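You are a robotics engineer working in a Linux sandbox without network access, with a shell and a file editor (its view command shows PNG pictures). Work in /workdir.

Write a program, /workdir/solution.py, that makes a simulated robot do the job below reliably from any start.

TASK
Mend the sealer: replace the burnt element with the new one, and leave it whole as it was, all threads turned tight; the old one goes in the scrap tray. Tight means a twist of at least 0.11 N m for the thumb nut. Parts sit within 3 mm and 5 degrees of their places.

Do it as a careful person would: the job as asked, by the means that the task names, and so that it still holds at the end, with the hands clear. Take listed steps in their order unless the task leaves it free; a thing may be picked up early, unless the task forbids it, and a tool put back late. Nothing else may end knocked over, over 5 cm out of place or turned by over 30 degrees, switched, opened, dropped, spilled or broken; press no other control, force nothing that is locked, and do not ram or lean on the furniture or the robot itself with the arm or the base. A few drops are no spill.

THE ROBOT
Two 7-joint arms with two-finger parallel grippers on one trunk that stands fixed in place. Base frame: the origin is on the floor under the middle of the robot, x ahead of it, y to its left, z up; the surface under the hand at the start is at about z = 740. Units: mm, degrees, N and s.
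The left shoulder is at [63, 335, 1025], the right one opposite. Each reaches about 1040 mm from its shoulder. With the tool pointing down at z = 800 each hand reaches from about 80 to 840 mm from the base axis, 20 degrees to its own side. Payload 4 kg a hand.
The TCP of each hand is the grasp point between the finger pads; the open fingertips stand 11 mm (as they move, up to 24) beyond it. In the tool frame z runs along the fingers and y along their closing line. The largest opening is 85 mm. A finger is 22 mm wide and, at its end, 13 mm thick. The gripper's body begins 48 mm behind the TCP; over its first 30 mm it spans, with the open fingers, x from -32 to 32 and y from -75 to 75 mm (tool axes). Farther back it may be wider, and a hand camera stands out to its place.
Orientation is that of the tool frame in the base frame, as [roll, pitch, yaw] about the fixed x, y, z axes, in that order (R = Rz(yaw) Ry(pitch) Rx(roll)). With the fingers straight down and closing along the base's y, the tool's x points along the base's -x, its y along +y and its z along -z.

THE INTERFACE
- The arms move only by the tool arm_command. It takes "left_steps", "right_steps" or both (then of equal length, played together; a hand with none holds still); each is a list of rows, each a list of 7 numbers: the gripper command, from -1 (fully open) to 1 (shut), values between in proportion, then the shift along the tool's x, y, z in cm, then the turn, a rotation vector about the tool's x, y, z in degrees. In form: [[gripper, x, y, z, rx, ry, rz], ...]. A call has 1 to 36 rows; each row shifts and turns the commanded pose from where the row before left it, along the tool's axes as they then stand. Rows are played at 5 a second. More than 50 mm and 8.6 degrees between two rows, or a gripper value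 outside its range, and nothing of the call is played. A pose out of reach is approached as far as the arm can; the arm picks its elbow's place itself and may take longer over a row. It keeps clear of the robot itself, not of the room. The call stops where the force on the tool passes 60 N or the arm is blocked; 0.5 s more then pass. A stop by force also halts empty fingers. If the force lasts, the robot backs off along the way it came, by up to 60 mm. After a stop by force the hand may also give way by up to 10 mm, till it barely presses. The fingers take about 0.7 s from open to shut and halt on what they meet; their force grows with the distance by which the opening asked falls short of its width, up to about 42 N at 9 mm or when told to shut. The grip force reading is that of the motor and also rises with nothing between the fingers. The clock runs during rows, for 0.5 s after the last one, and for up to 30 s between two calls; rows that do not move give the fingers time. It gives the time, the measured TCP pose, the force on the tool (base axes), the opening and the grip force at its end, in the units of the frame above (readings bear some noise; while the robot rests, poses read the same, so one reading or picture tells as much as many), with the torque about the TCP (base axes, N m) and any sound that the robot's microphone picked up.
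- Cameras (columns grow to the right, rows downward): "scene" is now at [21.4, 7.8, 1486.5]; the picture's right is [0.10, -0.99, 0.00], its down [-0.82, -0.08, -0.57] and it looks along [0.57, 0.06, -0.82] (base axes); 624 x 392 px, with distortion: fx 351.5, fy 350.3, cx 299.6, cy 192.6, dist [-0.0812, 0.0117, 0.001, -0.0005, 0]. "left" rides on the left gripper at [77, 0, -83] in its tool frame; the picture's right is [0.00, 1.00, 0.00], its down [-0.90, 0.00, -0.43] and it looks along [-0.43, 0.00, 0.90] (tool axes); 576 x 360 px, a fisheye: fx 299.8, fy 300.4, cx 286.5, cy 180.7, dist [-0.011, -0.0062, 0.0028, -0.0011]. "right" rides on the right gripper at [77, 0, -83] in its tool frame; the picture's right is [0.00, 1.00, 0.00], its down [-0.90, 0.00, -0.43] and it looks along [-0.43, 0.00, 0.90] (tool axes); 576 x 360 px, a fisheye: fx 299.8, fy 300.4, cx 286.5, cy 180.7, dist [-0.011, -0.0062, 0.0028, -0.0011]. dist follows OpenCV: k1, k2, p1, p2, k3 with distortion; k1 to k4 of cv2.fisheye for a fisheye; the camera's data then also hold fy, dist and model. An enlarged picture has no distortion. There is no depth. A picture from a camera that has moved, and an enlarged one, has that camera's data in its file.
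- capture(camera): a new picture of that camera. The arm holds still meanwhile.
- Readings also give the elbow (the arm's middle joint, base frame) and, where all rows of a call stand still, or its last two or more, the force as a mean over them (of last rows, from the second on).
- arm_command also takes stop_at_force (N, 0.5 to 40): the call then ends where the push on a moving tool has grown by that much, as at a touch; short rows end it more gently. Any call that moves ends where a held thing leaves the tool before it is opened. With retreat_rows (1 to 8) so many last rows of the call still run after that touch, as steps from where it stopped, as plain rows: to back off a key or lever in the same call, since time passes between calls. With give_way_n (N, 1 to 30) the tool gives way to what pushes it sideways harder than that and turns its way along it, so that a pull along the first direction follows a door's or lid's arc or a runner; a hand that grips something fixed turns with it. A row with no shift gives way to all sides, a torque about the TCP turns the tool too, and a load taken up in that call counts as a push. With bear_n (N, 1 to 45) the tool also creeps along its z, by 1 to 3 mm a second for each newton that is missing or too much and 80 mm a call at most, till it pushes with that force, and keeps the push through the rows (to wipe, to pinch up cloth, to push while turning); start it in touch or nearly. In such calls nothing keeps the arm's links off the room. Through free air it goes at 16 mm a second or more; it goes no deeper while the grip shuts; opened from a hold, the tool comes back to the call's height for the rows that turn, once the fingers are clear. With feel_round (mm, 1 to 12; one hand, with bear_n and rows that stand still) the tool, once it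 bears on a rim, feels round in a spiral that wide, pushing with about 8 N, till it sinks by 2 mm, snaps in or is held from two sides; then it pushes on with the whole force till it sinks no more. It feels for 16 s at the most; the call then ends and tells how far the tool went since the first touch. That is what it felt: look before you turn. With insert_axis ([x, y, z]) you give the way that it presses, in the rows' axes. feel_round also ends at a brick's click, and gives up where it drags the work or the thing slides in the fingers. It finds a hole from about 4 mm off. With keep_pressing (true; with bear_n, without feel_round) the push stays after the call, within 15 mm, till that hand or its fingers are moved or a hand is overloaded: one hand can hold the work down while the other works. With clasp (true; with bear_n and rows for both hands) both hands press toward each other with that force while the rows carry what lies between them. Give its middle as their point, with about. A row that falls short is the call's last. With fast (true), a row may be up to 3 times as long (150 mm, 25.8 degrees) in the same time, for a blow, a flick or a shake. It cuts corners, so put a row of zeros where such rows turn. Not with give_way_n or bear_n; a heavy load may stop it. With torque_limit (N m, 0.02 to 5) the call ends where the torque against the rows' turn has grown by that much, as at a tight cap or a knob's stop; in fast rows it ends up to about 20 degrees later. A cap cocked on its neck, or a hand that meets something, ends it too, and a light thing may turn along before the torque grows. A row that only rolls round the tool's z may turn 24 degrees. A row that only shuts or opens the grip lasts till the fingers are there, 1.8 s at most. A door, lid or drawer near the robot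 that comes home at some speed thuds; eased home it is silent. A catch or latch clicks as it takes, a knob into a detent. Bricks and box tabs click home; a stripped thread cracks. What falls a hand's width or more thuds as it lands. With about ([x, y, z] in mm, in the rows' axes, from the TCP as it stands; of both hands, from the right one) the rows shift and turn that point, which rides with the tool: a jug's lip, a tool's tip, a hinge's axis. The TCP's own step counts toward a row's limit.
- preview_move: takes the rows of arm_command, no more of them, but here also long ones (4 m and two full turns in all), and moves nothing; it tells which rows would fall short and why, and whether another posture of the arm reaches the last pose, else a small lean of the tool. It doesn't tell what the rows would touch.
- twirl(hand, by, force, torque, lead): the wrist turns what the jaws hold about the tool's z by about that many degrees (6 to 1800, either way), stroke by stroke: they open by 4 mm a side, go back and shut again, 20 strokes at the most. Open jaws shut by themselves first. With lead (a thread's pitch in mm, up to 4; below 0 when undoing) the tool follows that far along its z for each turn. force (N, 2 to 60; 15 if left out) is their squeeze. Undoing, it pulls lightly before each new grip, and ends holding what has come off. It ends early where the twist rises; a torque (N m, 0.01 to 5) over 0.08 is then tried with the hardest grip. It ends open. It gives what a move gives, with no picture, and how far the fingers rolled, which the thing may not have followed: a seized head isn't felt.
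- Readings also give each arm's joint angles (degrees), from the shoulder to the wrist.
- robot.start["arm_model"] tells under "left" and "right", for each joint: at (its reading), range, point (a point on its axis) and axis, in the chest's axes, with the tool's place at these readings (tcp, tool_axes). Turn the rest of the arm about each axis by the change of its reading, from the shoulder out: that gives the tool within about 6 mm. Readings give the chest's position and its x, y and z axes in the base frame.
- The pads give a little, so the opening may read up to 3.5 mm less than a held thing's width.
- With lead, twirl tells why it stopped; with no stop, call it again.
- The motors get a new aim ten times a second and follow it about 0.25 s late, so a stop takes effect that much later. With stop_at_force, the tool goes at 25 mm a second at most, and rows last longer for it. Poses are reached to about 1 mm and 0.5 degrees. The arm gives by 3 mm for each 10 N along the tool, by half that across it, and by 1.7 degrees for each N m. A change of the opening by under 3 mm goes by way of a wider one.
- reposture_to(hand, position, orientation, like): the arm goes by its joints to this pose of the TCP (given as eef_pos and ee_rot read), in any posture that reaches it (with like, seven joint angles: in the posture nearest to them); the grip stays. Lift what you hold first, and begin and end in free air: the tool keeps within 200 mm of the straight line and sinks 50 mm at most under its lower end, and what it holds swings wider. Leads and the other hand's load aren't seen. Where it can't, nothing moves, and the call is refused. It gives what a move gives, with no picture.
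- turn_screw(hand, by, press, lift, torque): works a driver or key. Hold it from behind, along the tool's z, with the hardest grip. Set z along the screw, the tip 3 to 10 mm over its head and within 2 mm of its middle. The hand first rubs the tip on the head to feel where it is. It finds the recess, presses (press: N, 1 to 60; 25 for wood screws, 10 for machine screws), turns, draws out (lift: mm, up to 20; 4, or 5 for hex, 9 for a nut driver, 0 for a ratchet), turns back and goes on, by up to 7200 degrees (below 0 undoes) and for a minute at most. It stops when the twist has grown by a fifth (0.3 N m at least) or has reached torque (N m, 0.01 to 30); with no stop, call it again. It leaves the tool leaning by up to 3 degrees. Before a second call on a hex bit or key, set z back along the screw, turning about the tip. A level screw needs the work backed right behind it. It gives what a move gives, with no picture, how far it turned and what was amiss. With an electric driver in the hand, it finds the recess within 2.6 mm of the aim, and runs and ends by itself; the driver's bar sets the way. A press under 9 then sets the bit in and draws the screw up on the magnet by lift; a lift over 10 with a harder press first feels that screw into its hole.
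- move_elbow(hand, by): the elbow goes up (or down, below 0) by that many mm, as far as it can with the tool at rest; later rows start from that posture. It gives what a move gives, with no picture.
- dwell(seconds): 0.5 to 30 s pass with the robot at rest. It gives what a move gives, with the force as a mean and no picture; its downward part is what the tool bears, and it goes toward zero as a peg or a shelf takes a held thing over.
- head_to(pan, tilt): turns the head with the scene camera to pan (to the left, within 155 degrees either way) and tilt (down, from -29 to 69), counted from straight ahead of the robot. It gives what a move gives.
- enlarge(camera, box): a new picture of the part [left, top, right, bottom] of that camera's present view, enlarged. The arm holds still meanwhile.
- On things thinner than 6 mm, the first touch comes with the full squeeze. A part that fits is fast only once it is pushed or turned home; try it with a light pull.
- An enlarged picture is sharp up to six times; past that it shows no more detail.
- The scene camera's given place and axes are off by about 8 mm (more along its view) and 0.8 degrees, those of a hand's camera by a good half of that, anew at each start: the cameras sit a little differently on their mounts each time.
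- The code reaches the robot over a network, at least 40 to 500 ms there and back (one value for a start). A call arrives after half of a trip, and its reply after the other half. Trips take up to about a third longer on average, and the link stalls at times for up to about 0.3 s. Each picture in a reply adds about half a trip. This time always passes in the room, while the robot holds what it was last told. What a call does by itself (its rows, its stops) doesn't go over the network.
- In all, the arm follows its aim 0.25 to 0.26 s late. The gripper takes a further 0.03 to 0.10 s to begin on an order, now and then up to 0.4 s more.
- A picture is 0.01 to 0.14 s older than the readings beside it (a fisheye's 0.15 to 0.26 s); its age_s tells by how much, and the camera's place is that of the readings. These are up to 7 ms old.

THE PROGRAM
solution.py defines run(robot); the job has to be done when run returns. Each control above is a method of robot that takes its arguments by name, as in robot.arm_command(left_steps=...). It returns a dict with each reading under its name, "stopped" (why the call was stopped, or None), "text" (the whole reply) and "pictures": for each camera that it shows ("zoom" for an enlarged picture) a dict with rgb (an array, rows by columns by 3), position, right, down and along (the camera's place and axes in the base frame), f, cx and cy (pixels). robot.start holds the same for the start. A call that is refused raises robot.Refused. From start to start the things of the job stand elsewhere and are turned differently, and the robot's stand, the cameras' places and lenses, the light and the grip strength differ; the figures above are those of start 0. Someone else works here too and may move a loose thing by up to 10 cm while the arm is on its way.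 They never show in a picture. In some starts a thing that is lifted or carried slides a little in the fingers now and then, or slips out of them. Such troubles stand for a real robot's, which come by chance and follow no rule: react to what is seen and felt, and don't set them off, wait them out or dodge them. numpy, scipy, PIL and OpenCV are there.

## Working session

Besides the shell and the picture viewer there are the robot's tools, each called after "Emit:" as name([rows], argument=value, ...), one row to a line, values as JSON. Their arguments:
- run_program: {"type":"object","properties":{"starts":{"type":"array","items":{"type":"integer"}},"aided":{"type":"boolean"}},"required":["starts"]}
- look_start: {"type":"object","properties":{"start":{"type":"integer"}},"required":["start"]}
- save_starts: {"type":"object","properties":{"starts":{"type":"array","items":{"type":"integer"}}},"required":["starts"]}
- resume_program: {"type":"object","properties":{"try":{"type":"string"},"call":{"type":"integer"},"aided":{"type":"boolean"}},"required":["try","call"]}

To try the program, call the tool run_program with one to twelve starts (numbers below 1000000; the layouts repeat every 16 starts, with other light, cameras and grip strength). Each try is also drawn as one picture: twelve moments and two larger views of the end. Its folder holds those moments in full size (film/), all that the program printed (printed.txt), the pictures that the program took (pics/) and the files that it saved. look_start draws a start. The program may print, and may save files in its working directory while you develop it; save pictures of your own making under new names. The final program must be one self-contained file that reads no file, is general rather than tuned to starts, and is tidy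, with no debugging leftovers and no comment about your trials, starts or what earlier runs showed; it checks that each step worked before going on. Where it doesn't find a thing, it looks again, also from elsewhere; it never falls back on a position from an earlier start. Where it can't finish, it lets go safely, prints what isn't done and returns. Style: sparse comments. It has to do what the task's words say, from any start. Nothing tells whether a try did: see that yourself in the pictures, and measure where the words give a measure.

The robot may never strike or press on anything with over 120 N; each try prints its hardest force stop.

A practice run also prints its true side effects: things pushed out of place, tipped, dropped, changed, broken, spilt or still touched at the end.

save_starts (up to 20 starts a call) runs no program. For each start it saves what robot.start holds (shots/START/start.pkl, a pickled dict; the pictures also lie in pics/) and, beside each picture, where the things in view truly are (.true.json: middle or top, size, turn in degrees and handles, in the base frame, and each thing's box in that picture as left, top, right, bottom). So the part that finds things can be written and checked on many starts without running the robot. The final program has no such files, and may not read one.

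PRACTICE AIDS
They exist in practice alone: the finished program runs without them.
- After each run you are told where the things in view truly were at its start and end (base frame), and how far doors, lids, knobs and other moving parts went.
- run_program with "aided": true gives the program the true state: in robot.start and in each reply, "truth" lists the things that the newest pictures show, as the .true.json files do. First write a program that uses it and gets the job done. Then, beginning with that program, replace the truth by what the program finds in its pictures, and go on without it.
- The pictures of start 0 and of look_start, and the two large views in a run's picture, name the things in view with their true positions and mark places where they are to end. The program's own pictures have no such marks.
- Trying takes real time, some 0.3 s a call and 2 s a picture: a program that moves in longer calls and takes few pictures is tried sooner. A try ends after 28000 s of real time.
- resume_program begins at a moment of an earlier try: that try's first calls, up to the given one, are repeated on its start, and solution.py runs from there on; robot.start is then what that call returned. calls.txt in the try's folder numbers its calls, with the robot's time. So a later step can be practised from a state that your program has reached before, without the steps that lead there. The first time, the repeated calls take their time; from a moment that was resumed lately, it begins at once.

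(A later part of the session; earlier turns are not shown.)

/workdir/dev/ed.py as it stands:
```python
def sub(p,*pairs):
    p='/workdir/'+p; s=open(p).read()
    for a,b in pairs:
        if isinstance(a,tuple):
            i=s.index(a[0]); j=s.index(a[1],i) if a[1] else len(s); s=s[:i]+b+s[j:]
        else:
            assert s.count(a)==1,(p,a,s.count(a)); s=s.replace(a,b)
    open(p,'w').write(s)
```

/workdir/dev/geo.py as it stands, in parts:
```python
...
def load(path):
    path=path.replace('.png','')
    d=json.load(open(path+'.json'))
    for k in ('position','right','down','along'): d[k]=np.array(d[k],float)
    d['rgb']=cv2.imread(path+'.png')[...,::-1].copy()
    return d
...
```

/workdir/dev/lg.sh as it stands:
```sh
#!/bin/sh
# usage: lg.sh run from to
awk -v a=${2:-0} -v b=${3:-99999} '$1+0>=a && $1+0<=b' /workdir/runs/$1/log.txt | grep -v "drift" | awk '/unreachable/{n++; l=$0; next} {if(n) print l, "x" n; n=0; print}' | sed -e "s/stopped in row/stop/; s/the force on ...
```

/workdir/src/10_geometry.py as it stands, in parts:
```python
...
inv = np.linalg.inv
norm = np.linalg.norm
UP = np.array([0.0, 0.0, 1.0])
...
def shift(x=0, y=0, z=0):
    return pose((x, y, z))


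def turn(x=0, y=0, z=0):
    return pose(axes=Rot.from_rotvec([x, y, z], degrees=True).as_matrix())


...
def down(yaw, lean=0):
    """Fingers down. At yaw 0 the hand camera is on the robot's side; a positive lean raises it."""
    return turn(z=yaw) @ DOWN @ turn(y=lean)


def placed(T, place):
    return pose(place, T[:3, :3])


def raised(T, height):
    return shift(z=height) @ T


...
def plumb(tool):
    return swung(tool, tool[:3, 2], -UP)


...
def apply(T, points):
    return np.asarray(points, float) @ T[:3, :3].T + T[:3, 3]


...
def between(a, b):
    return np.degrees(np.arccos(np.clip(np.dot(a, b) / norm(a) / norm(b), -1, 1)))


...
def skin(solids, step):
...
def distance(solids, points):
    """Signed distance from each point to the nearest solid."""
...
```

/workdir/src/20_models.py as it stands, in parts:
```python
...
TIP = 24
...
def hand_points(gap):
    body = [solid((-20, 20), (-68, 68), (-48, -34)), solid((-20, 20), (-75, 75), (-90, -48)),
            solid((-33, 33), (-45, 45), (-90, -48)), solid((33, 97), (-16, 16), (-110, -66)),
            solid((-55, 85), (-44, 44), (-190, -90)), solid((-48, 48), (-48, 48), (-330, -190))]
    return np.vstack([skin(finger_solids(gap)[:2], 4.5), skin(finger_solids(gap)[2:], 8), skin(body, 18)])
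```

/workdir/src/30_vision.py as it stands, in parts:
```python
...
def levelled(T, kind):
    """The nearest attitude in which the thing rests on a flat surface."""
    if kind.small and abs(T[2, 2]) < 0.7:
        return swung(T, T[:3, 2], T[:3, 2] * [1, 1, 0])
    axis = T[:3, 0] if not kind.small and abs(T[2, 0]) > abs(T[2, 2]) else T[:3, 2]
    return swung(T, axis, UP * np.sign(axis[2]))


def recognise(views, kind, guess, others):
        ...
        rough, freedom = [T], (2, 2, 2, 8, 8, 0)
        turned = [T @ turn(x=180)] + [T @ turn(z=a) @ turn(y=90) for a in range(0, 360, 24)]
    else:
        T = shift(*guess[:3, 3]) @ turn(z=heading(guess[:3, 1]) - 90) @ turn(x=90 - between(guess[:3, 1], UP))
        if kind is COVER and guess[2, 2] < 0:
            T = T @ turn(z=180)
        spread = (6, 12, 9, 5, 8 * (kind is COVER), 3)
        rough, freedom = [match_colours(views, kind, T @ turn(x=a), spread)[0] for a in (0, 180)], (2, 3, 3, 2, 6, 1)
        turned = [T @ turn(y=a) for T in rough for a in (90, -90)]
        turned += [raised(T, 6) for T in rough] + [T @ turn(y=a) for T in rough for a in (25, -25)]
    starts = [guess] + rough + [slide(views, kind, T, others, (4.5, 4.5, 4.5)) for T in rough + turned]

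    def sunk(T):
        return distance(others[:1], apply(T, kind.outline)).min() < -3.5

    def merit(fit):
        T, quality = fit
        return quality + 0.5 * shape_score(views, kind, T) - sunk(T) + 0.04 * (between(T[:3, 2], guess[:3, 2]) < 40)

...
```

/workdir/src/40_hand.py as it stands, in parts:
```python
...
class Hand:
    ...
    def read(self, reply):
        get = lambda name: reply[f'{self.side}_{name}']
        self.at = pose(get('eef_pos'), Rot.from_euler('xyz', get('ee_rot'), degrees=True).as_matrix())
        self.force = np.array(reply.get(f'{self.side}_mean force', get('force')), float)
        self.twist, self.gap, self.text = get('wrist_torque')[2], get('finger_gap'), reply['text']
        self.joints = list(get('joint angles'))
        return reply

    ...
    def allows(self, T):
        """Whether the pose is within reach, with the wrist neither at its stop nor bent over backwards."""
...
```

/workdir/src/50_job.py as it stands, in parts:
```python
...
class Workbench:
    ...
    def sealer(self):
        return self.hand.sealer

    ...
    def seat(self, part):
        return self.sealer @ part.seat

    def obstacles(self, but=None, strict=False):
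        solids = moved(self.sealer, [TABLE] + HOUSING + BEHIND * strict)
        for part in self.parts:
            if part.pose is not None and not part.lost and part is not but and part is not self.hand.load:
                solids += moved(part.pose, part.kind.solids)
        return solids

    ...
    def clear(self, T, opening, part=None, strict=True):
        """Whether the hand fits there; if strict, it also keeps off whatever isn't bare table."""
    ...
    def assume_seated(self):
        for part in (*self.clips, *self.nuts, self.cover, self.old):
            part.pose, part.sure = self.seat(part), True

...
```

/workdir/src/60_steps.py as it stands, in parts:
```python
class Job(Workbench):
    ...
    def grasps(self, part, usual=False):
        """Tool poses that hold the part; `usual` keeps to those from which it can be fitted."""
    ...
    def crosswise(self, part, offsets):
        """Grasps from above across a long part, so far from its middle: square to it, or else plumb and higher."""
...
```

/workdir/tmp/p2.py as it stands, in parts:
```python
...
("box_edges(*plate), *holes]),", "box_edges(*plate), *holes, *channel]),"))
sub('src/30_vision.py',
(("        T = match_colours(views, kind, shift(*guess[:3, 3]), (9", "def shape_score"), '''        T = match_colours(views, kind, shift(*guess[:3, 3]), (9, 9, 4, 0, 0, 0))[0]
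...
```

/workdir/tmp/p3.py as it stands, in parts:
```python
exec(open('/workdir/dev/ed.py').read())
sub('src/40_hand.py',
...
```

```bash
cd /workdir && cp -r src tmp/src_018 && ls shots | head -3 && cat > tmp/cov.py <<'E'
import sys,glob,pickle,time,itertools
for f in sorted(glob.glob('/workdir/src/*.py')): exec(open(f).read())
class R:
    start=pickle.load(open('/workdir/shots/0/start.pkl','rb'))
    class Refused(Exception): pass
def job(x=560,y=0,yaw=0):
    J=Job(R)
    for h in J.hands: h.sealer=shift(x,y,740)@turn(z=yaw); h.calibrated=True
    J.assume_seated(); J.tray.pose=J.sealer@shift(-199,-145,12); J.new.pose=J.sealer@shift(-199,185,20)
    return J
def drop(J,part,x,y,att):
    T=J.sealer@shift(x,y,120)@att
    P=apply(T,skin(part.kind.solids,4)); O=J.obstacles(part)
    for _ in range(60):
        d=distance(O,P).min()
        if d<0.1: break
        T=raised(T,-d); P=P-[0,0,d]
    # needs support under the middle
    c=apply(T,[[0,0,0]]); low=P[:,2].min()
    return T if distance(O,np.array([[*c[0,:2],low]]))[0]<0.6 else None
def first(J,part,grasps,spares=(16,7)):
    n=0
    for spare in spares:
        for k,grasp in enumerate(grasps):
            body = apply(inv(grasp) @ part.pose, part.kind.outline)
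            opening = round(2 * np.abs(body[body[:, 2] < TIP + 1.2, 1]).max() + spare)
            if all(J.clear(grasp @ shift(z=-d), opening, part, False) for d in (0, 12, 25)): return k
E
cat > tmp/cov1.py <<'E'
from cov import *
J=job(); rng=np.random.default_rng(1)
for c in J.clips: c.pose=J.sealer@shift(-108,c.seat[1,3],9)
J.cover.pose=J.sealer@shift(-50,-265,7.5)
part=J.nuts[1]; res=[]
t0=time.time()
while len(res)<90:
    zone=len(res)%3
    x=[rng.uniform(-110,-77),rng.uniform(-38,18),rng.uniform(29,45)][zone]; y=rng.uniform(-135,140)
    att=turn(z=rng.uniform(0,360))@turn(y=rng.choice([0,180,90,90]))
    T=drop(J,part,x,y,att)
    if T is None: continue
    part.pose=T; J.hand=J.hands[int(y>0)]
    a=first(J,part,J.grasps(part))
    res.append((zone,T,a))
pickle.dump(res,open('cases.pkl','wb'))
for z in range(3): print(z,np.mean([a is not None for q,_,a in res if q==z]))
print(time.time()-t0)
g=J.grasps(part)[0]; t0=time.time()
for _ in range(50): J.clear(g,30,part,False)
print((time.time()-t0)/50,len(hand_points(30)),len(J.obstacles(part)))
E
cd tmp && python cov1.py
```

```text
0
1
10
0 0.3333333333333333
1 0.7333333333333333
2 0.2
39.49256610870361
0.010226330757141112 1438 28
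```

```bash
cd /workdir && cat > tmp/cov2.py <<'E'
from cov import *
J=job()
for c in J.clips: c.pose=J.sealer@shift(-108,c.seat[1,3],9)
J.cover.pose=J.sealer@shift(-50,-265,7.5)
part=J.nuts[1]; res=pickle.load(open('cases.pkl','rb'))
ch=list(itertools.product((0,6,-6),(5.3,1.5),(0,15,-15,30,-30),(0,12,-12)))
out=[]
t0=time.time()
for zone,T,a in res:
    if a is not None: continue
    part.pose=T; J.hand=J.hands[int(T[1,3]>0)]
    yaws=list(range(0,360,30))
    G=np.array([placed(down(yaw,lean)@turn(x=roll),T[:3,3])@shift(x,0,d-TIP) for x,d,lean,roll in ch for yaw in yaws])
    P=hand_points(28)[::5]
    room=distance(J.obstacles(part),P@G[:,:3,:3].transpose(0,2,1)+G[:,None,:3,3]).min(1)
    ok=np.zeros(len(G),bool)
    for k in np.flatnonzero(room>0.3):
        ok[k]=J.hand.allows(G[k])
    out.append((zone,T,ok.reshape(len(ch),-1).any(1)))
    if not ok.any(): print('none',zone,np.round((inv(J.sealer)@T)[:3,3]),round(T[2,2]))
print(time.time()-t0,len(out))
C=np.array(ch)
for name,m in dict(all=C[:,0]<99,noroll=C[:,3]==0,nox=C[:,0]==0,nolean=C[:,2]==0,lean15=abs(C[:,2])<20,lean30=abs(C[:,2])!=15,shallow=C[:,1]<2,shnoroll=(C[:,1]<2)&(C[:,3]==0),shnorollnox=(C[:,1]<2)&(C[:,3]==0)&(C[:,0]==0)).items():
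    print(name,[sum(not o[m].any() for z,_,o in out if z==q) for q in range(3)])
E
cd tmp && python cov2.py
```

```text
96.06084966659546 52
all [0, 0, 0]
noroll [0, 1, 0]
nox [0, 2, 2]
nolean [4, 0, 9]
lean15 [0, 0, 0]
lean30 [3, 0, 7]
shallow [0, 0, 0]
shnoroll [0, 1, 0]
shnorollnox [0, 3, 3]
```

```bash
cd /workdir && dev/lg.sh 018_start8 557 1240 | grep -v "~\|survey\|change_hands\|reposture\|now \[" | cut -c1-140 | head -60; python -c "
import pickle
s=pickle.load(open('shots/0/start.pkl','rb'))
print([j['range'] for j in s['arm_model']['right']['joints']] if 'joints' in s['arm_model']['right'] else s['arm_model']['right'])"
```

```text
 557.4 park cover R 
 557.4 inspect cover <-60.1 -249.1 15.4 y-180.2 z89.8@180> R 
 563.8 v55 best (<-64.5 -249.7 9.9 y-179.9 z85.5@0> 0.48) flat 0.25 other 0.37 true cover [-0.8 0.9 13.5] tilt 90
 577.1 inspect cover <-357.3 -352.1 6.2 y-144.9 z0.5@126> R 
 592.5 v58 best (<-358.5 -352.3 4.4 y34.7 z177.3@-125> 0.05) flat 0.02 other 0.03 true bundle [248.3 -45.6 8. ] tilt 90
 592.5 inspect cover <-222.2 160.4 4.5 y-178.8 z0.1@-89> R 
 607.2 v60 best (<-218.2 162.4 11.9 y-180.1 z5.3@-44> 0.37) flat 0.23 other 0.36 true element [18.9 22.7 4.6] tilt 0
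 607.2 inspect cover <-348.9 -501.5 2.5 y-131.5 z2.6@139> R 
 607.2 unreachable <-376.4 -523.3 169.5 y-251.5 z180.0@0> right hand would fall short: row 8, 10 (row 8: joint 1 at its end (1 is at the sho
 644.1 v62 best (<-359.2 -493.9 5.2 y48.0 z177.8@-53> 0.03) flat 0.02 other 0.03 true bundle [249. -20. 7.2] tilt 90
 655.4 inspect cover <-180.4 150.3 5.5 y-0.6 z0.9@90> R 
 664.0 v65 best (<-185.3 163.0 -1.7 y-0.1 z85.3@-180> 0.49) flat 0.17 other 0.35 true element [-14. 22.1 18.1] tilt 0
 675.9 inspect cover <-181.1 154.8 5.3 y-0.6 z0.4@-90> R 
 684.5 v68 best (<-183.2 171.1 6.9 y-0.7 z89.2@179> 0.31) flat -0.03 other 0.28 true element [-16.1 14. 9.5] tilt 0
 705.9 inspect cover <-64.1 -249.4 8.3 y-180.3 z0.7@-90> R 
 714.3 v72 best (<-65.9 -249.1 10.1 y-180.4 z107.3@-0> 0.47) flat 0.21 other 0.32 true cover [ 0.7 0.3 13.3] tilt 90
 714.3 inspect cover <-177.3 170.2 17.0 y1.6 z0.3@91> R 
 728.3 v74 best (<-182.7 162.5 11.8 y0.3 z81.9@0> 0.37) flat 0.24 other 0.31 true element [-16.6 22.6 4.6] tilt 0
 737.2 inspect cover <-63.2 -247.7 7.5 y-179.7 z1.5@-90> R 
 743.5 v77 best (<-65.9 -248.8 9.4 y-180.5 z107.6@-0> 0.45) flat 0.19 other 0.32 true cover [ 0.6 -0.1 14. ] tilt 90
 817.0 inspect cover <-60.0 -265.7 8.5 y-179.9 z0.0@-88> R 
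 823.4 v83 best (<-64.8 -249.5 12.6 y-180.2 z90.3@180> 0.54) flat 0.46 other 0.44 true cover [-0.4 0.6 10.8] tilt 90
 823.4 inspect -> <-64.8 -249.5 11.8 y-180.3 z90.0@180>
 823.4 turn_over cover R 
 842.7 seize cover <-64.6 -219.5 33.5 y-90.3 z180.0@180> R 
 842.7 fit (<-64.8 -250.1 11.8 y-180.3 z90.0@180> 0.68) 
 842.7 fit (<-64.8 -250.1 11.8 y-180.3 z90.0@180> 0.68) 
 850.1 lift cover R j9,-11,30
 859.9 check_grip R 
 859.9 v87 grip [-1.4 0.9 4.6] [-1.4 -1.3 -0.7] q 0.74 true cover [ 2.2 -11. 11.9] tilt 46
 872.3 !! turn_over the other hand does not reach the cover
 872.3 recover R 
 874.2 put_down R 
 881.2 lower <-109.9 -179.0 38.3 y-90.4 z177.9@141> R 
 885.2 let_go R j6,-11,28
 892.1 park cover R 
 892.1 inspect cover <-110.3 -208.5 8.6 y-180.0 z89.7@-180> R 
 904.0 v88 best (<-111.4 -206.7 10.4 y-180.1 z107.0@-0> 0.47) flat 0.40 other 0.39 true cover [ 1.1 -0.2 13. ] tilt 90
 923.9 inspect cover <-107.5 -210.8 7.0 y-179.7 z1.3@91> R 
 941.1 v91 best (<-109.1 -206.8 12.8 y-180.0 z82.9@0> 0.55) flat 0.34 other 0.35 true cover [-1.2 -0.1 10.6] tilt 90
 941.1 inspect cover <-355.4 -348.1 5.1 y-145.1 z0.7@126> R 
 958.0 v93 best (<-359.8 -344.6 3.5 y33.7 z178.5@-141> 0.05) flat 0.03 other 0.04 true bundle [249.6 -53.3 8.9] tilt 90
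 986.8 inspect cover <-223.5 161.2 5.0 y-178.2 z1.7@-89> L 
 998.7 v95 best (<-215.2 167.1 2.3 y-180.2 z98.4@0> 0.43) flat 0.29 other 0.22 true element [14.7 16.8 13.8] tilt 0
1026.2 inspect cover <-337.9 -433.2 5.1 y38.1 z0.0@127> R 
1036.2 v97 best (<-331.1 -434.1 0.2 y-142.0 z86.3@38> 0.06) flat 0.02 other 0.06 true bundle [220.9 36.2 12.2] tilt 90
1036.2 inspect cover <-351.5 -502.1 1.1 y-141.0 z1.9@128> R 
1048.7 v99 best (<-356.6 -500.1 3.0 y38.6 z178.5@-32> 0.06) flat 0.05 other 0.06 true bundle [246.4 -13.8 9.5] tilt 90
1062.5 inspect cover <-178.9 146.1 3.4 y0.5 z4.2@90> R 
1074.0 v102 best (<-182.9 165.9 -2.6 y0.1 z85.3@0> 0.47) flat 0.19 other 0.42 true element [-16.4 19.2 19. ] tilt 0
1086.1 inspect cover <-182.3 153.6 3.8 y0.6 z1.7@90> R 
1096.0 v105 best (<-184.7 168.0 -1.1 y0.4 z88.0@-180> 0.51) flat 0.19 other 0.49 true element [-14.5 17.2 17.5] tilt 0
1117.8 inspect cover <-108.8 -206.0 7.4 y-0.3 z0.1@90> R 
1131.7 v109 best (<-109.0 -206.5 21.0 y-180.2 z93.0@-0> 0.42) flat 0.37 other 0.37 true cover [-1.3 -0.4 2.4] tilt 90
1160.3 inspect cover <-184.6 166.3 4.3 y0.2 z0.7@-90> R 
1170.8 v114 best (<-185.1 163.2 1.7 y-0.1 z85.3@-180> 0.59) flat 0.48 other 0.35 true element [-14.2 21.9 14.7] tilt 0
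1207.9 inspect cover <-178.5 207.7 12.4 y1.9 z0.9@91> L 
1218.3 v117 best (<-182.0 197.8 13.5 y-179.9 z109.3@0> 0.36) flat 0.32 other 0.32 true element [-18.7 -13.7 2.6] tilt 0
1231.7 !! park the cover was not found
1231.7 recover L 
{'at': [35.98, 8.1, -0.29, 78.95, 0.04, 92.94, 143.71], 'range': [[-175.0, 175.0], [-126.0, 126.0], [-175.0, 175.0], [2.0, 145.0], [-175.0, 175.0], [-117.0, 117.0], [-175.0, 175.0]], 'point': [[60.0, -330.0, -128.4], [63.2, -334.4, 0.0], [90.9, -322.1, 208.3], [111.1, -299.5, 416.6], [275.2, -171.3, 427.3], [360.3, -108.5, 432.7], [360.2, -108.4, 265.3]], 'axis': [[0.0, 0.0, 1.0], [-0.5876, 0.8092, 0.0], [-0.114, -0.0828, -0.99], [-0.5916, 0.8062, 0.0007], [-0.8052, -0.5908, -0.0514], [-0.5916, 0.8062, 0.0], [-0.0001, -0.0001, 1.0]], 'slides': [False, False, False, False, False, False, False], 'tcp': [360.3, -108.4, 123.2], 'tool_axes': [[-1.0, 0.0003, -0.0001], [0.0003, 1.0, 0.0001], [0.0001, 0.0001, -1.0]]}
```

```bash
cd /workdir && cat > tmp/ho.py <<'E'
from cov import *
for X in (484,560,634):
  J=job(X,-60)
  part=J.cover
  for roll in (90,-90,180):
    for giver,taker in (J.hands,J.hands[::-1]):
      part.pose=J.sealer@shift(-110,-208,11.5)@turn(y=roll)
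      top = levelled(part.pose, part.kind)[:3, 2]
      G=[T for T in J.crosswise(part, (30,)) if T[:3, 1] @ top * taker.outward < 0.5]
      for g in G[:2]:
        grip=inv(g)@part.pose
        out=[]
        for ox,oy in ((-150,0),(-140,-60)):
          offer = J.sealer @ shift(ox, oy*taker.outward, 140) @ turn(x=taker.outward * between(top, UP) / 2) @ down(180) @ shift(z=-TIP)
          P=offer@grip
          grasp = max((P @ down(a) @ shift(x=-30, z=part.kind.depth - TIP) for a in (90, 270)), key=lambda T: T[0, 0])
          J.hand=taker; keep=part.pose; part.pose=P
          pre=shift(y=140 * taker.outward, z=30) @ plumb(grasp)
          far=norm((grasp @ shift(z=-309))[:3, 3] - [*taker.shoulder, 1025])
          out.append((int(giver.allows(offer)),int(taker.allows(pre)),int(taker.allows(grasp)),int(taker.allows(grasp@shift(z=-38))),int(J.clear(grasp,45,part,False)),round(far),round(between(grasp[:3,2],-UP))))
          part.pose=keep
        print(X,roll,giver.side[0],out)
E
cd tmp && python ho.py
```

```text
484 90 r [(1, 1, 0, 1, 0, 281, 45), (1, 1, 0, 0, 0, 327, 45)]
484 90 r [(1, 1, 0, 1, 0, 281, 45), (1, 1, 0, 0, 0, 327, 45)]
484 90 l [(1, 1, 0, 0, 0, 234, 45), (1, 1, 1, 1, 1, 260, 45)]
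484 90 l [(1, 1, 0, 0, 0, 234, 45), (1, 1, 1, 1, 1, 260, 45)]
484 -90 r [(1, 1, 0, 1, 0, 281, 45), (1, 1, 0, 0, 0, 327, 45)]
484 -90 r [(1, 1, 0, 1, 0, 281, 45), (1, 1, 0, 0, 0, 327, 45)]
484 -90 l [(1, 1, 0, 0, 0, 234, 45), (1, 1, 1, 1, 1, 260, 45)]
484 -90 l [(1, 1, 0, 0, 0, 234, 45), (1, 1, 1, 1, 1, 260, 45)]
484 180 r [(1, 1, 1, 1, 1, 271, 90), (1, 1, 0, 0, 0, 299, 90)]
484 180 r [(1, 1, 1, 1, 1, 258, 90), (1, 1, 0, 0, 0, 288, 90)]
484 180 l [(1, 1, 1, 1, 1, 255, 90), (1, 1, 1, 1, 1, 258, 90)]
484 180 l [(1, 1, 1, 1, 1, 268, 90), (1, 1, 1, 1, 1, 271, 90)]
560 90 r [(1, 1, 1, 1, 1, 342, 45), (1, 1, 1, 1, 1, 382, 45)]
560 90 r [(1, 1, 1, 1, 1, 342, 45), (1, 1, 1, 1, 1, 382, 45)]
560 90 l [(1, 1, 1, 1, 1, 304, 45), (1, 1, 1, 1, 1, 327, 45)]
560 90 l [(1, 1, 1, 1, 1, 304, 45), (1, 1, 1, 1, 1, 327, 45)]
560 -90 r [(1, 1, 1, 1, 1, 342, 45), (1, 1, 1, 1, 1, 382, 45)]
560 -90 r [(1, 1, 1, 1, 1, 342, 45), (1, 1, 1, 1, 1, 382, 45)]
560 -90 l [(1, 1, 1, 1, 1, 304, 45), (1, 1, 1, 1, 1, 327, 45)]
560 -90 l [(1, 1, 1, 1, 1, 304, 45), (1, 1, 1, 1, 1, 327, 45)]
560 180 r [(1, 1, 1, 1, 1, 334, 90), (1, 1, 0, 1, 0, 359, 90)]
560 180 r [(1, 1, 1, 1, 1, 323, 90), (1, 1, 0, 1, 0, 349, 90)]
560 180 l [(1, 1, 1, 1, 1, 321, 90), (1, 1, 1, 1, 1, 326, 90)]
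560 180 l [(1, 1, 1, 1, 1, 331, 90), (1, 1, 1, 1, 1, 336, 90)]
634 90 r [(1, 1, 1, 1, 1, 406, 45), (1, 1, 1, 1, 1, 442, 45)]
634 90 r [(1, 1, 1, 1, 1, 406, 45), (1, 1, 1, 1, 1, 442, 45)]
634 90 l [(1, 1, 1, 1, 1, 375, 45), (1, 1, 1, 1, 1, 395, 45)]
634 90 l [(1, 1, 1, 1, 1, 375, 45), (1, 1, 1, 1, 1, 395, 45)]
634 -90 r [(1, 1, 1, 1, 1, 406, 45), (1, 1, 1, 1, 1, 442, 45)]
634 -90 r [(1, 1, 1, 1, 1, 406, 45), (1, 1, 1, 1, 1, 442, 45)]
634 -90 l [(1, 1, 1, 1, 1, 375, 45), (1, 1, 1, 1, 1, 395, 45)]
634 -90 l [(1, 1, 1, 1, 1, 375, 45), (1, 1, 1, 1, 1, 395, 45)]
634 180 r [(1, 1, 1, 1, 1, 399, 90), (1, 1, 0, 1, 0, 422, 90)]
634 180 r [(1, 1, 1, 1, 1, 391, 90), (1, 1, 0, 1, 0, 414, 90)]
634 180 l [(1, 1, 1, 1, 1, 389, 90), (1, 1, 1, 1, 1, 394, 90)]
634 180 l [(1, 1, 1, 1, 1, 397, 90), (1, 1, 1, 1, 1, 403, 90)]
```

```bash
cd /workdir && cat > tmp/ho2.py <<'E'
from cov import *
import collections
tab=collections.defaultdict(str)
for X,Y in ((484,-100),(484,0),(484,80),(540,-100),(540,80),(634,0)):
  J=job(X,Y)
  part=J.cover; J.hand=J.hands[0]
  for roll in (90,180):
    for giver,taker in (J.hands,J.hands[::-1]):
      part.pose=J.sealer@shift(-110,-208,11.5)@turn(y=roll)
      top = levelled(part.pose, part.kind)[:3, 2]
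      g=[T for T in J.crosswise(part, (30,)) if T[:3, 1] @ top * taker.outward < 0.5][0]
      grip=inv(g)@part.pose
      for ox,oy,oz,lean in itertools.product((-150,-125),(0,-60,60),(140,),(0,15,-15)):
          offer = J.sealer @ shift(ox, oy, oz) @ turn(y=lean)@ turn(x=taker.outward * between(top, UP) / 2) @ down(180) @ shift(z=-TIP)
          P=offer@grip
          grasp = max((P @ down(a) @ shift(x=-30, z=part.kind.depth - TIP) for a in (90, 270)), key=lambda T: T[0, 0])
          far=lambda h,T: norm((T @ shift(z=-309))[:3, 3] - [*h.shoulder, 1025])
          ok=giver.allows(offer) and taker.allows(grasp) and taker.allows(grasp@shift(z=-38)) and min(far(giver,offer),far(taker,grasp),far(taker,grasp@shift(z=-38)))>275
          ok2=min(distance(J.obstacles(part,True),apply(T,hand_points(45)[::3])).min() for T in (offer,grasp,grasp@shift(z=-38)))>8
          tab[ox,oy,oz,lean]+='#' if ok and ok2 else ('c' if ok else '.')
    for k in tab: tab[k]+=' '
for k,v in tab.items(): print('%-22s'%(k,),v)
E
cd tmp && python ho2.py
```

```text
(-150, 0, 140, 0)      .. .. .. .. .. .. ## .. ## #. ## ## 
(-150, 0, 140, 15)     ## .. ## .. ## .. ## .. ## #. ## ## 
(-150, 0, 140, -15)    .. .. .. #. .. #. .. .. .. #. .. ## 
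(-150, -60, 140, 0)    .. .. .. .. .. .. .# .. ## ## ## ## 
(-150, -60, 140, 15)   ## .. ## .. ## .. ## .. ## ## ## ## 
(-150, -60, 140, -15)  .. .. .. #. .. #. .. .. .. ## .# ## 
(-150, 60, 140, 0)     .. .. .. .. .. .. ## ## #. .. ## ## 
(-150, 60, 140, 15)    ## .. ## .. ## .. ## ## ## .. ## ## 
(-150, 60, 140, -15)   .. #. .. #. .. .. .. ## .. .. #. ## 
(-125, 0, 140, 0)      .. .. .. #. .. #. ## .# ## ## ## ## 
(-125, 0, 140, 15)     ## .. ## .. ## #. ## .# ## ## ## ## 
(-125, 0, 140, -15)    .. .. .. ## .. #. .. .# .. ## ## ## 
(-125, -60, 140, 0)    .. .. .. ## .# #. ## .. ## ## ## ## 
(-125, -60, 140, 15)   ## .. ## #. ## .. ## .. ## ## ## ## 
(-125, -60, 140, -15)  .. .. .. ## .. ## .. .. .. ## .# ## 
(-125, 60, 140, 0)     .. #. .. #. .. .. ## ## ## .. ## ## 
(-125, 60, 140, 15)    #c .. #c #. #c .. #c ## #c .. #c ## 
(-125, 60, 140, -15)   .. ## .. ## .. .. .. ## .. .. #. ## 
```

```bash
cd /workdir && ls shots/0 shots/0/pics; python - <<'E'
import json,glob,numpy as np
for s in range(16):
    f=glob.glob(f'shots/{s}/**/*scene.true.json',recursive=True)[0]
    d=json.load(open(f)); d=d if isinstance(d,list) else d.get('things',d)
    out=[]
    for t in d:
        if any(k in t['name'] for k in ('tray','new')):
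            c=np.array(t.get('centre',t.get('middle',t.get('top'))),float)
            out.append((t['name'][:10],c.round().tolist(),[round(np.linalg.norm(np.r_[c[:2]-[63,335*o],740+30+309-1025])) for o in (-1,1)]))
    print(s,out)
E
```

```text
shots/0:
pics
start.pkl

shots/0/pics:
000_left.json
000_left.png
000_left.true.json
000_right.json
000_right.png
000_right.true.json
000_scene.json
000_scene.png
000_scene.true.json
0 [('new elemen', [385.0, 175.0, 756.0], [606, 364]), ('scrap tray', [385.0, -155.0, 744.0], [373, 589]), ('scrap tray', [385.0, -155.0, 752.0], [373, 589])]
1 [('new elemen', [285.0, 125.0, 756.0], [514, 310]), ('scrap tray', [285.0, -205.0, 744.0], [263, 586]), ('scrap tray', [285.0, -205.0, 752.0], [263, 586])]
2 [('new elemen', [285.0, 125.0, 756.0], [514, 310]), ('scrap tray', [285.0, -205.0, 744.0], [263, 586]), ('scrap tray', [285.0, -205.0, 752.0], [263, 586])]
3 [('new elemen', [435.0, 225.0, 756.0], [674, 392]), ('scrap tray', [435.0, -105.0, 744.0], [441, 579]), ('scrap tray', [435.0, -105.0, 752.0], [441, 579])]
4 [('new elemen', [435.0, 75.0, 756.0], [556, 457]), ('scrap tray', [435.0, -255.0, 744.0], [384, 700])]
5 [('new elemen', [435.0, 225.0, 756.0], [674, 392]), ('scrap tray', [435.0, -105.0, 744.0], [441, 579]), ('scrap tray', [435.0, -105.0, 752.0], [441, 579])]
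6 [('new elemen', [335.0, 225.0, 756.0], [625, 298]), ('scrap tray', [335.0, -105.0, 744.0], [360, 520]), ('scrap tray', [335.0, -105.0, 752.0], [360, 520])]
7 [('new elemen', [435.0, 125.0, 756.0], [594, 431]), ('scrap tray', [435.0, -205.0, 744.0], [398, 658])]
8 [('new elemen', [335.0, 125.0, 756.0], [537, 348]), ('scrap tray', [335.0, -205.0, 744.0], [306, 607]), ('scrap tray', [335.0, -205.0, 752.0], [306, 607])]
9 [('new elemen', [285.0, 125.0, 756.0], [514, 310]), ('scrap tray', [285.0, -205.0, 744.0], [263, 586]), ('scrap tray', [285.0, -205.0, 752.0], [263, 586])]
10 [('new elemen', [335.0, 175.0, 756.0], [581, 320]), ('scrap tray', [335.0, -155.0, 744.0], [331, 563]), ('scrap tray', [335.0, -155.0, 752.0], [331, 563])]
11 [('new elemen', [385.0, 125.0, 756.0], [564, 388]), ('scrap tray', [385.0, -205.0, 744.0], [351, 631]), ('scrap tray', [385.0, -205.0, 752.0], [351, 631])]
12 [('new elemen', [435.0, 175.0, 756.0], [634, 409]), ('scrap tray', [435.0, -155.0, 744.0], [417, 618]), ('scrap tray', [435.0, -155.0, 752.0], [417, 618])]
13 [('new elemen', [435.0, 125.0, 756.0], [594, 431]), ('scrap tray', [435.0, -205.0, 744.0], [398, 658])]
14 [('new elemen', [385.0, 275.0, 756.0], [692, 332]), ('scrap tray', [385.0, -55.0, 744.0], [430, 509]), ('scrap tray', [385.0, -55.0, 752.0], [430, 509])]
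15 [('new elemen', [435.0, 225.0, 756.0], [674, 392]), ('scrap tray', [435.0, -105.0, 744.0], [441, 579]), ('scrap tray', [435.0, -105.0, 752.0], [441, 579])]
```

```bash
cd /workdir && cat tmp/t4.py; cd tmp && python t4.py 018_start8 55
```

```text
exec(open('/workdir/tmp/lib.py').read())
run,n=sys.argv[1],int(sys.argv[2])
r=RC(run,n); S=r['S']
print('guess',fmt(r['guess'],S))
for t in r['truth'] or []:
    if norm(np.array(t.get('centre',[0,0,0]))-r['guess'][:3,3])<40: print(t['name'],apply(inv(S),t['centre']),t['tilt'],t.get('yaw'))
_m=match_edges
def match_edges(v,k,T,*a,**kw):
    o=_m(v,k,T,*a,**kw); print(fmt(T,S),'->',fmt(o[0],S),'%.2f shape %.2f'%(o[1],shape_score(v,k,o[0]))); return o
T=recognise(r['views'],r['kind'],r['guess'],r['others'])
ims=[draw(v,r['kind'],T if T is not None else r['guess']) for v in r['views']]+[cls(v) for v in r['views']]
h=max(i.shape[0] for i in ims); w=max(i.shape[1] for i in ims)
ims=[np.pad(i,((0,h-i.shape[0]),(0,w-i.shape[1]),(0,0))) for i in ims]
im=np.vstack([np.hstack(ims[:2]),np.hstack(ims[2:])]); k=min(1,1100/max(im.shape))
cv2.imwrite('/workdir/tmp/a.png',cv2.resize(im,None,fx=k,fy=k,interpolation=cv2.INTER_AREA)[...,::-1])
guess <-60.1 -249.1 15.4 y-180.2 z89.8@180>
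element cover [ -65.24 -248.87   23.42] 90 90.0
<-60.1 -249.1 15.4 y-180.2 z89.8@180> -> <-61.4 -249.0 15.7 y-180.2 z90.9@180> 0.26 shape 0.47
<-63.8 -250.6 12.5 y-180.1 z4.4@179> -> <-63.7 -250.4 10.6 y-180.9 z5.6@146> -0.08 shape 0.38
<-63.5 -250.5 24.2 y0.0 z174.5@-172> -> <-62.2 -249.7 22.4 y0.1 z178.6@-85> 0.23 shape 0.30
<-62.0 -255.1 8.0 y-180.1 z4.4@179> -> <-62.4 -255.4 6.9 y-180.4 z10.0@176> -0.02 shape 0.34
<-68.0 -250.5 28.7 y0.0 z174.5@-172> -> <-67.2 -249.7 28.6 y-0.2 z179.5@-131> 0.27 shape 0.33
<-62.0 -249.7 9.8 y-180.1 z94.4@180> -> <-61.9 -249.8 10.2 y-180.2 z95.0@180> 0.31 shape 0.56
<-64.7 -249.7 9.8 y-180.1 z85.6@-0> -> <-64.5 -249.7 9.9 y-179.9 z85.5@0> 0.48 shape 0.77
<-63.5 -248.7 20.6 y0.0 z84.6@180> -> <-63.4 -248.7 21.0 y-0.2 z86.3@180> 0.37 shape 0.81
<-63.5 -250.5 23.3 y0.0 z95.4@-0> -> <-63.7 -249.8 23.2 y-0.5 z94.4@-1> 0.27 shape 0.75
<-67.4 -252.4 19.4 y-180.1 z4.4@179> -> <-67.5 -251.8 20.4 y-180.1 z5.4@169> 0.11 shape 0.31
<-68.0 -250.5 29.3 y0.0 z174.5@-172> -> <-67.3 -250.4 28.2 y-0.3 z179.6@178> 0.26 shape 0.32
<-67.4 -255.1 17.0 y-180.1 z29.4@180> -> <-67.8 -255.4 18.1 y-180.2 z27.3@179> 0.10 shape 0.29
<-63.8 -252.4 8.9 y-180.1 z20.6@0> -> <-63.1 -252.1 11.7 y-180.2 z13.2@-2> 0.07 shape 0.39
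<-68.0 -255.0 26.0 y0.0 z149.6@-179> -> <-67.9 -255.4 25.6 y-0.3 z151.4@179> 0.25 shape 0.31
<-62.6 -252.3 19.7 y0.0 z160.4@-2> -> <-62.1 -252.1 17.4 y-0.2 z158.7@-1> 0.26 shape 0.33
<-63.7 -249.8 23.2 y-0.5 z90.0@-1> -> <-64.0 -250.1 22.1 y-0.3 z90.0@-0> 0.25 shape 0.71
```

View /workdir/tmp/a.png

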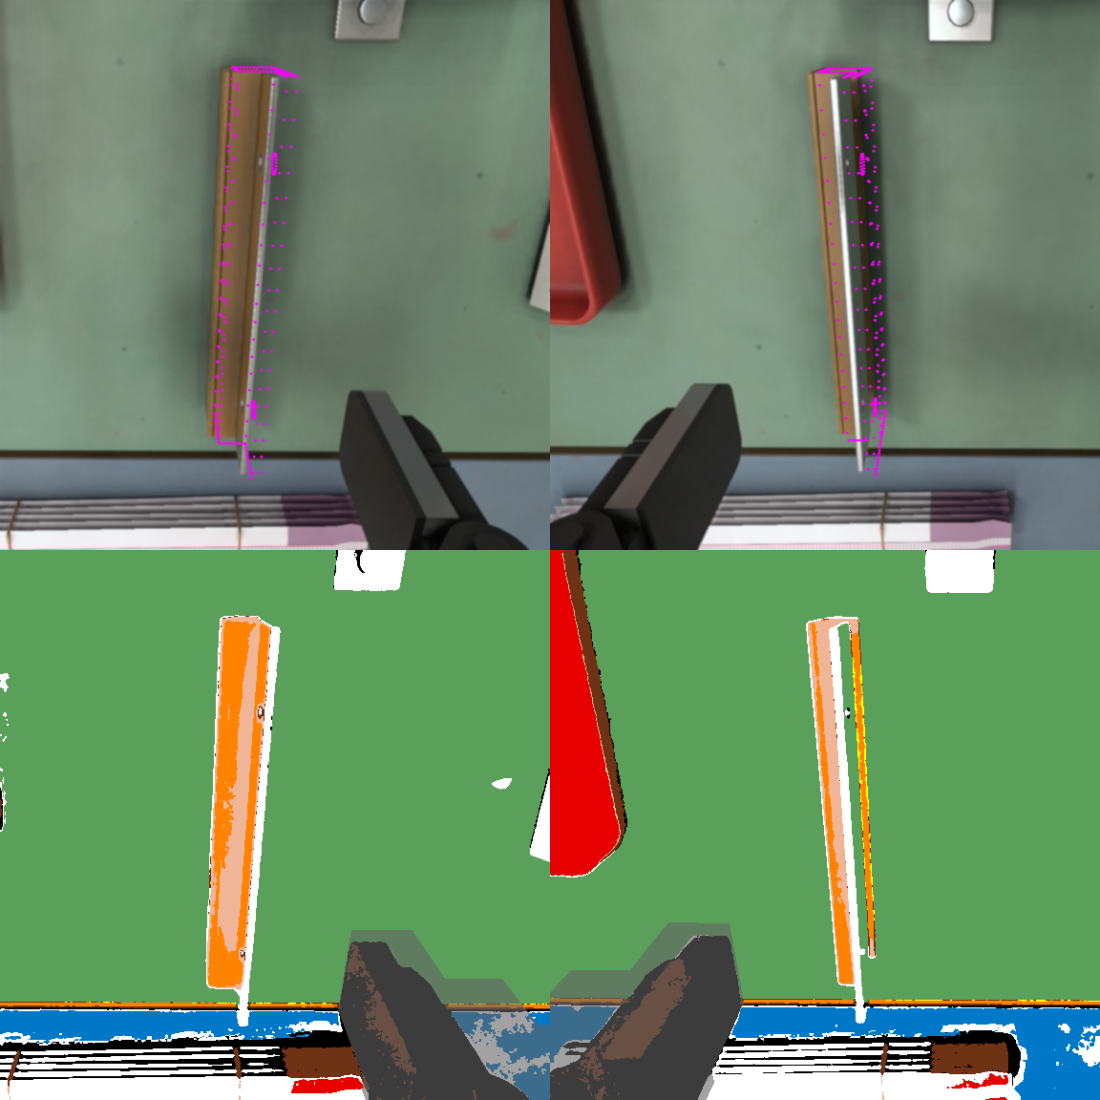

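```bash
cd /workdir && cat tmp/e1.py && cat > tmp/ed1.py <<'E'
exec(open('/workdir/dev/ed.py').read())
sub('src/30_vision.py',
("""        turned = [T @ turn(y=a) for T in rough for a in (90, -90)]
""","""        turned = [T @ turn(y=a) for T in rough for a in (90, -90)]
        turned = [raised(T, -distance(others, apply(T, kind.outline)).min()) for T in turned]
"""))
E
python tmp/ed1.py; cd tmp; for n in 55 72 77 88 91 109; do python t4.py 018_start8 $n | tail -1; done
```

```text
exec(open('/workdir/tmp/lib.py').read())
_me=match_edges; F=[]
def match_edges(*a,**k):
    r=_me(*a,**k); F.append(r); return r
for f in sorted(sum((glob.glob('/workdir/runs/%s/r*.pkl'%a) for a in sys.argv[1:]),[])):
    run,n=f.split("/")[-2],int(f[-7:-4])
    if os.environ.get("K") and pickle.load(open(f,"rb"))["kind"] not in os.environ["K"]: continue
    r=RC(run,n); F.clear(); t=time.time()
    G=r["guess"] if not os.environ.get("OFF") else shift(*np.random.default_rng(n).normal(0,4,3))@r["guess"]
    T=recognise(r["views"],r["kind"],G,r['others']); t=time.time()-t
    G=[(*x,shape_score(r['views'],r['kind'],x[0])) for x in F[:-1]]; K=lambda x:x[1]+.5*x[2]; b=max(G,key=K); o=max([x for x in G if between(x[0][:3,2],b[0][:3,2])>60],key=K)
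    c=[x for x in r['truth'] or [] if 'centre' in x]; P=b[0] if T is None else T
    x=min(c,key=lambda x:norm(x['centre']-P[:3,3])) if c else None
    print(run[:3]+run[9:],n,r['name'],None if T is None else fmt(T,r['S']),'q%.2f s%.2f fl%.2f | o%.2f s%.2f z%.0f %.1fs'%(b[1],b[2],F[-1][1],o[1],o[2],between(o[0][:3,2],UP),t),x and (x['centre']-P[:3,3]).round(1), x and x['tilt'])
<-68.7 -247.9 37.7 y-0.1 z90.0@180> -> <-68.3 -247.6 39.8 y-0.2 z90.0@180> 0.23 shape 0.53
<-68.0 -249.1 10.9 y-180.6 z90.0@179> -> <-67.7 -249.2 10.7 y-180.3 z90.0@180> 0.29 shape 0.73
<-62.1 -250.3 29.2 y-180.3 z90.0@-0> -> <-61.5 -250.0 27.4 y-180.3 z90.0@-0> 0.32 shape 0.73
<-110.8 -208.2 12.5 y-180.0 z90.0@180> -> <-110.6 -208.4 13.3 y-180.1 z90.0@180> 0.40 shape 0.86
<-111.9 -206.7 35.1 y-180.0 z90.0@0> -> <-111.3 -207.0 33.6 y-180.3 z90.0@-0> 0.28 shape 0.61
<-110.7 -206.9 12.0 y-0.0 z90.0@-0> -> <-110.6 -206.9 11.9 y-0.0 z90.0@-0> 0.37 shape 0.71
```

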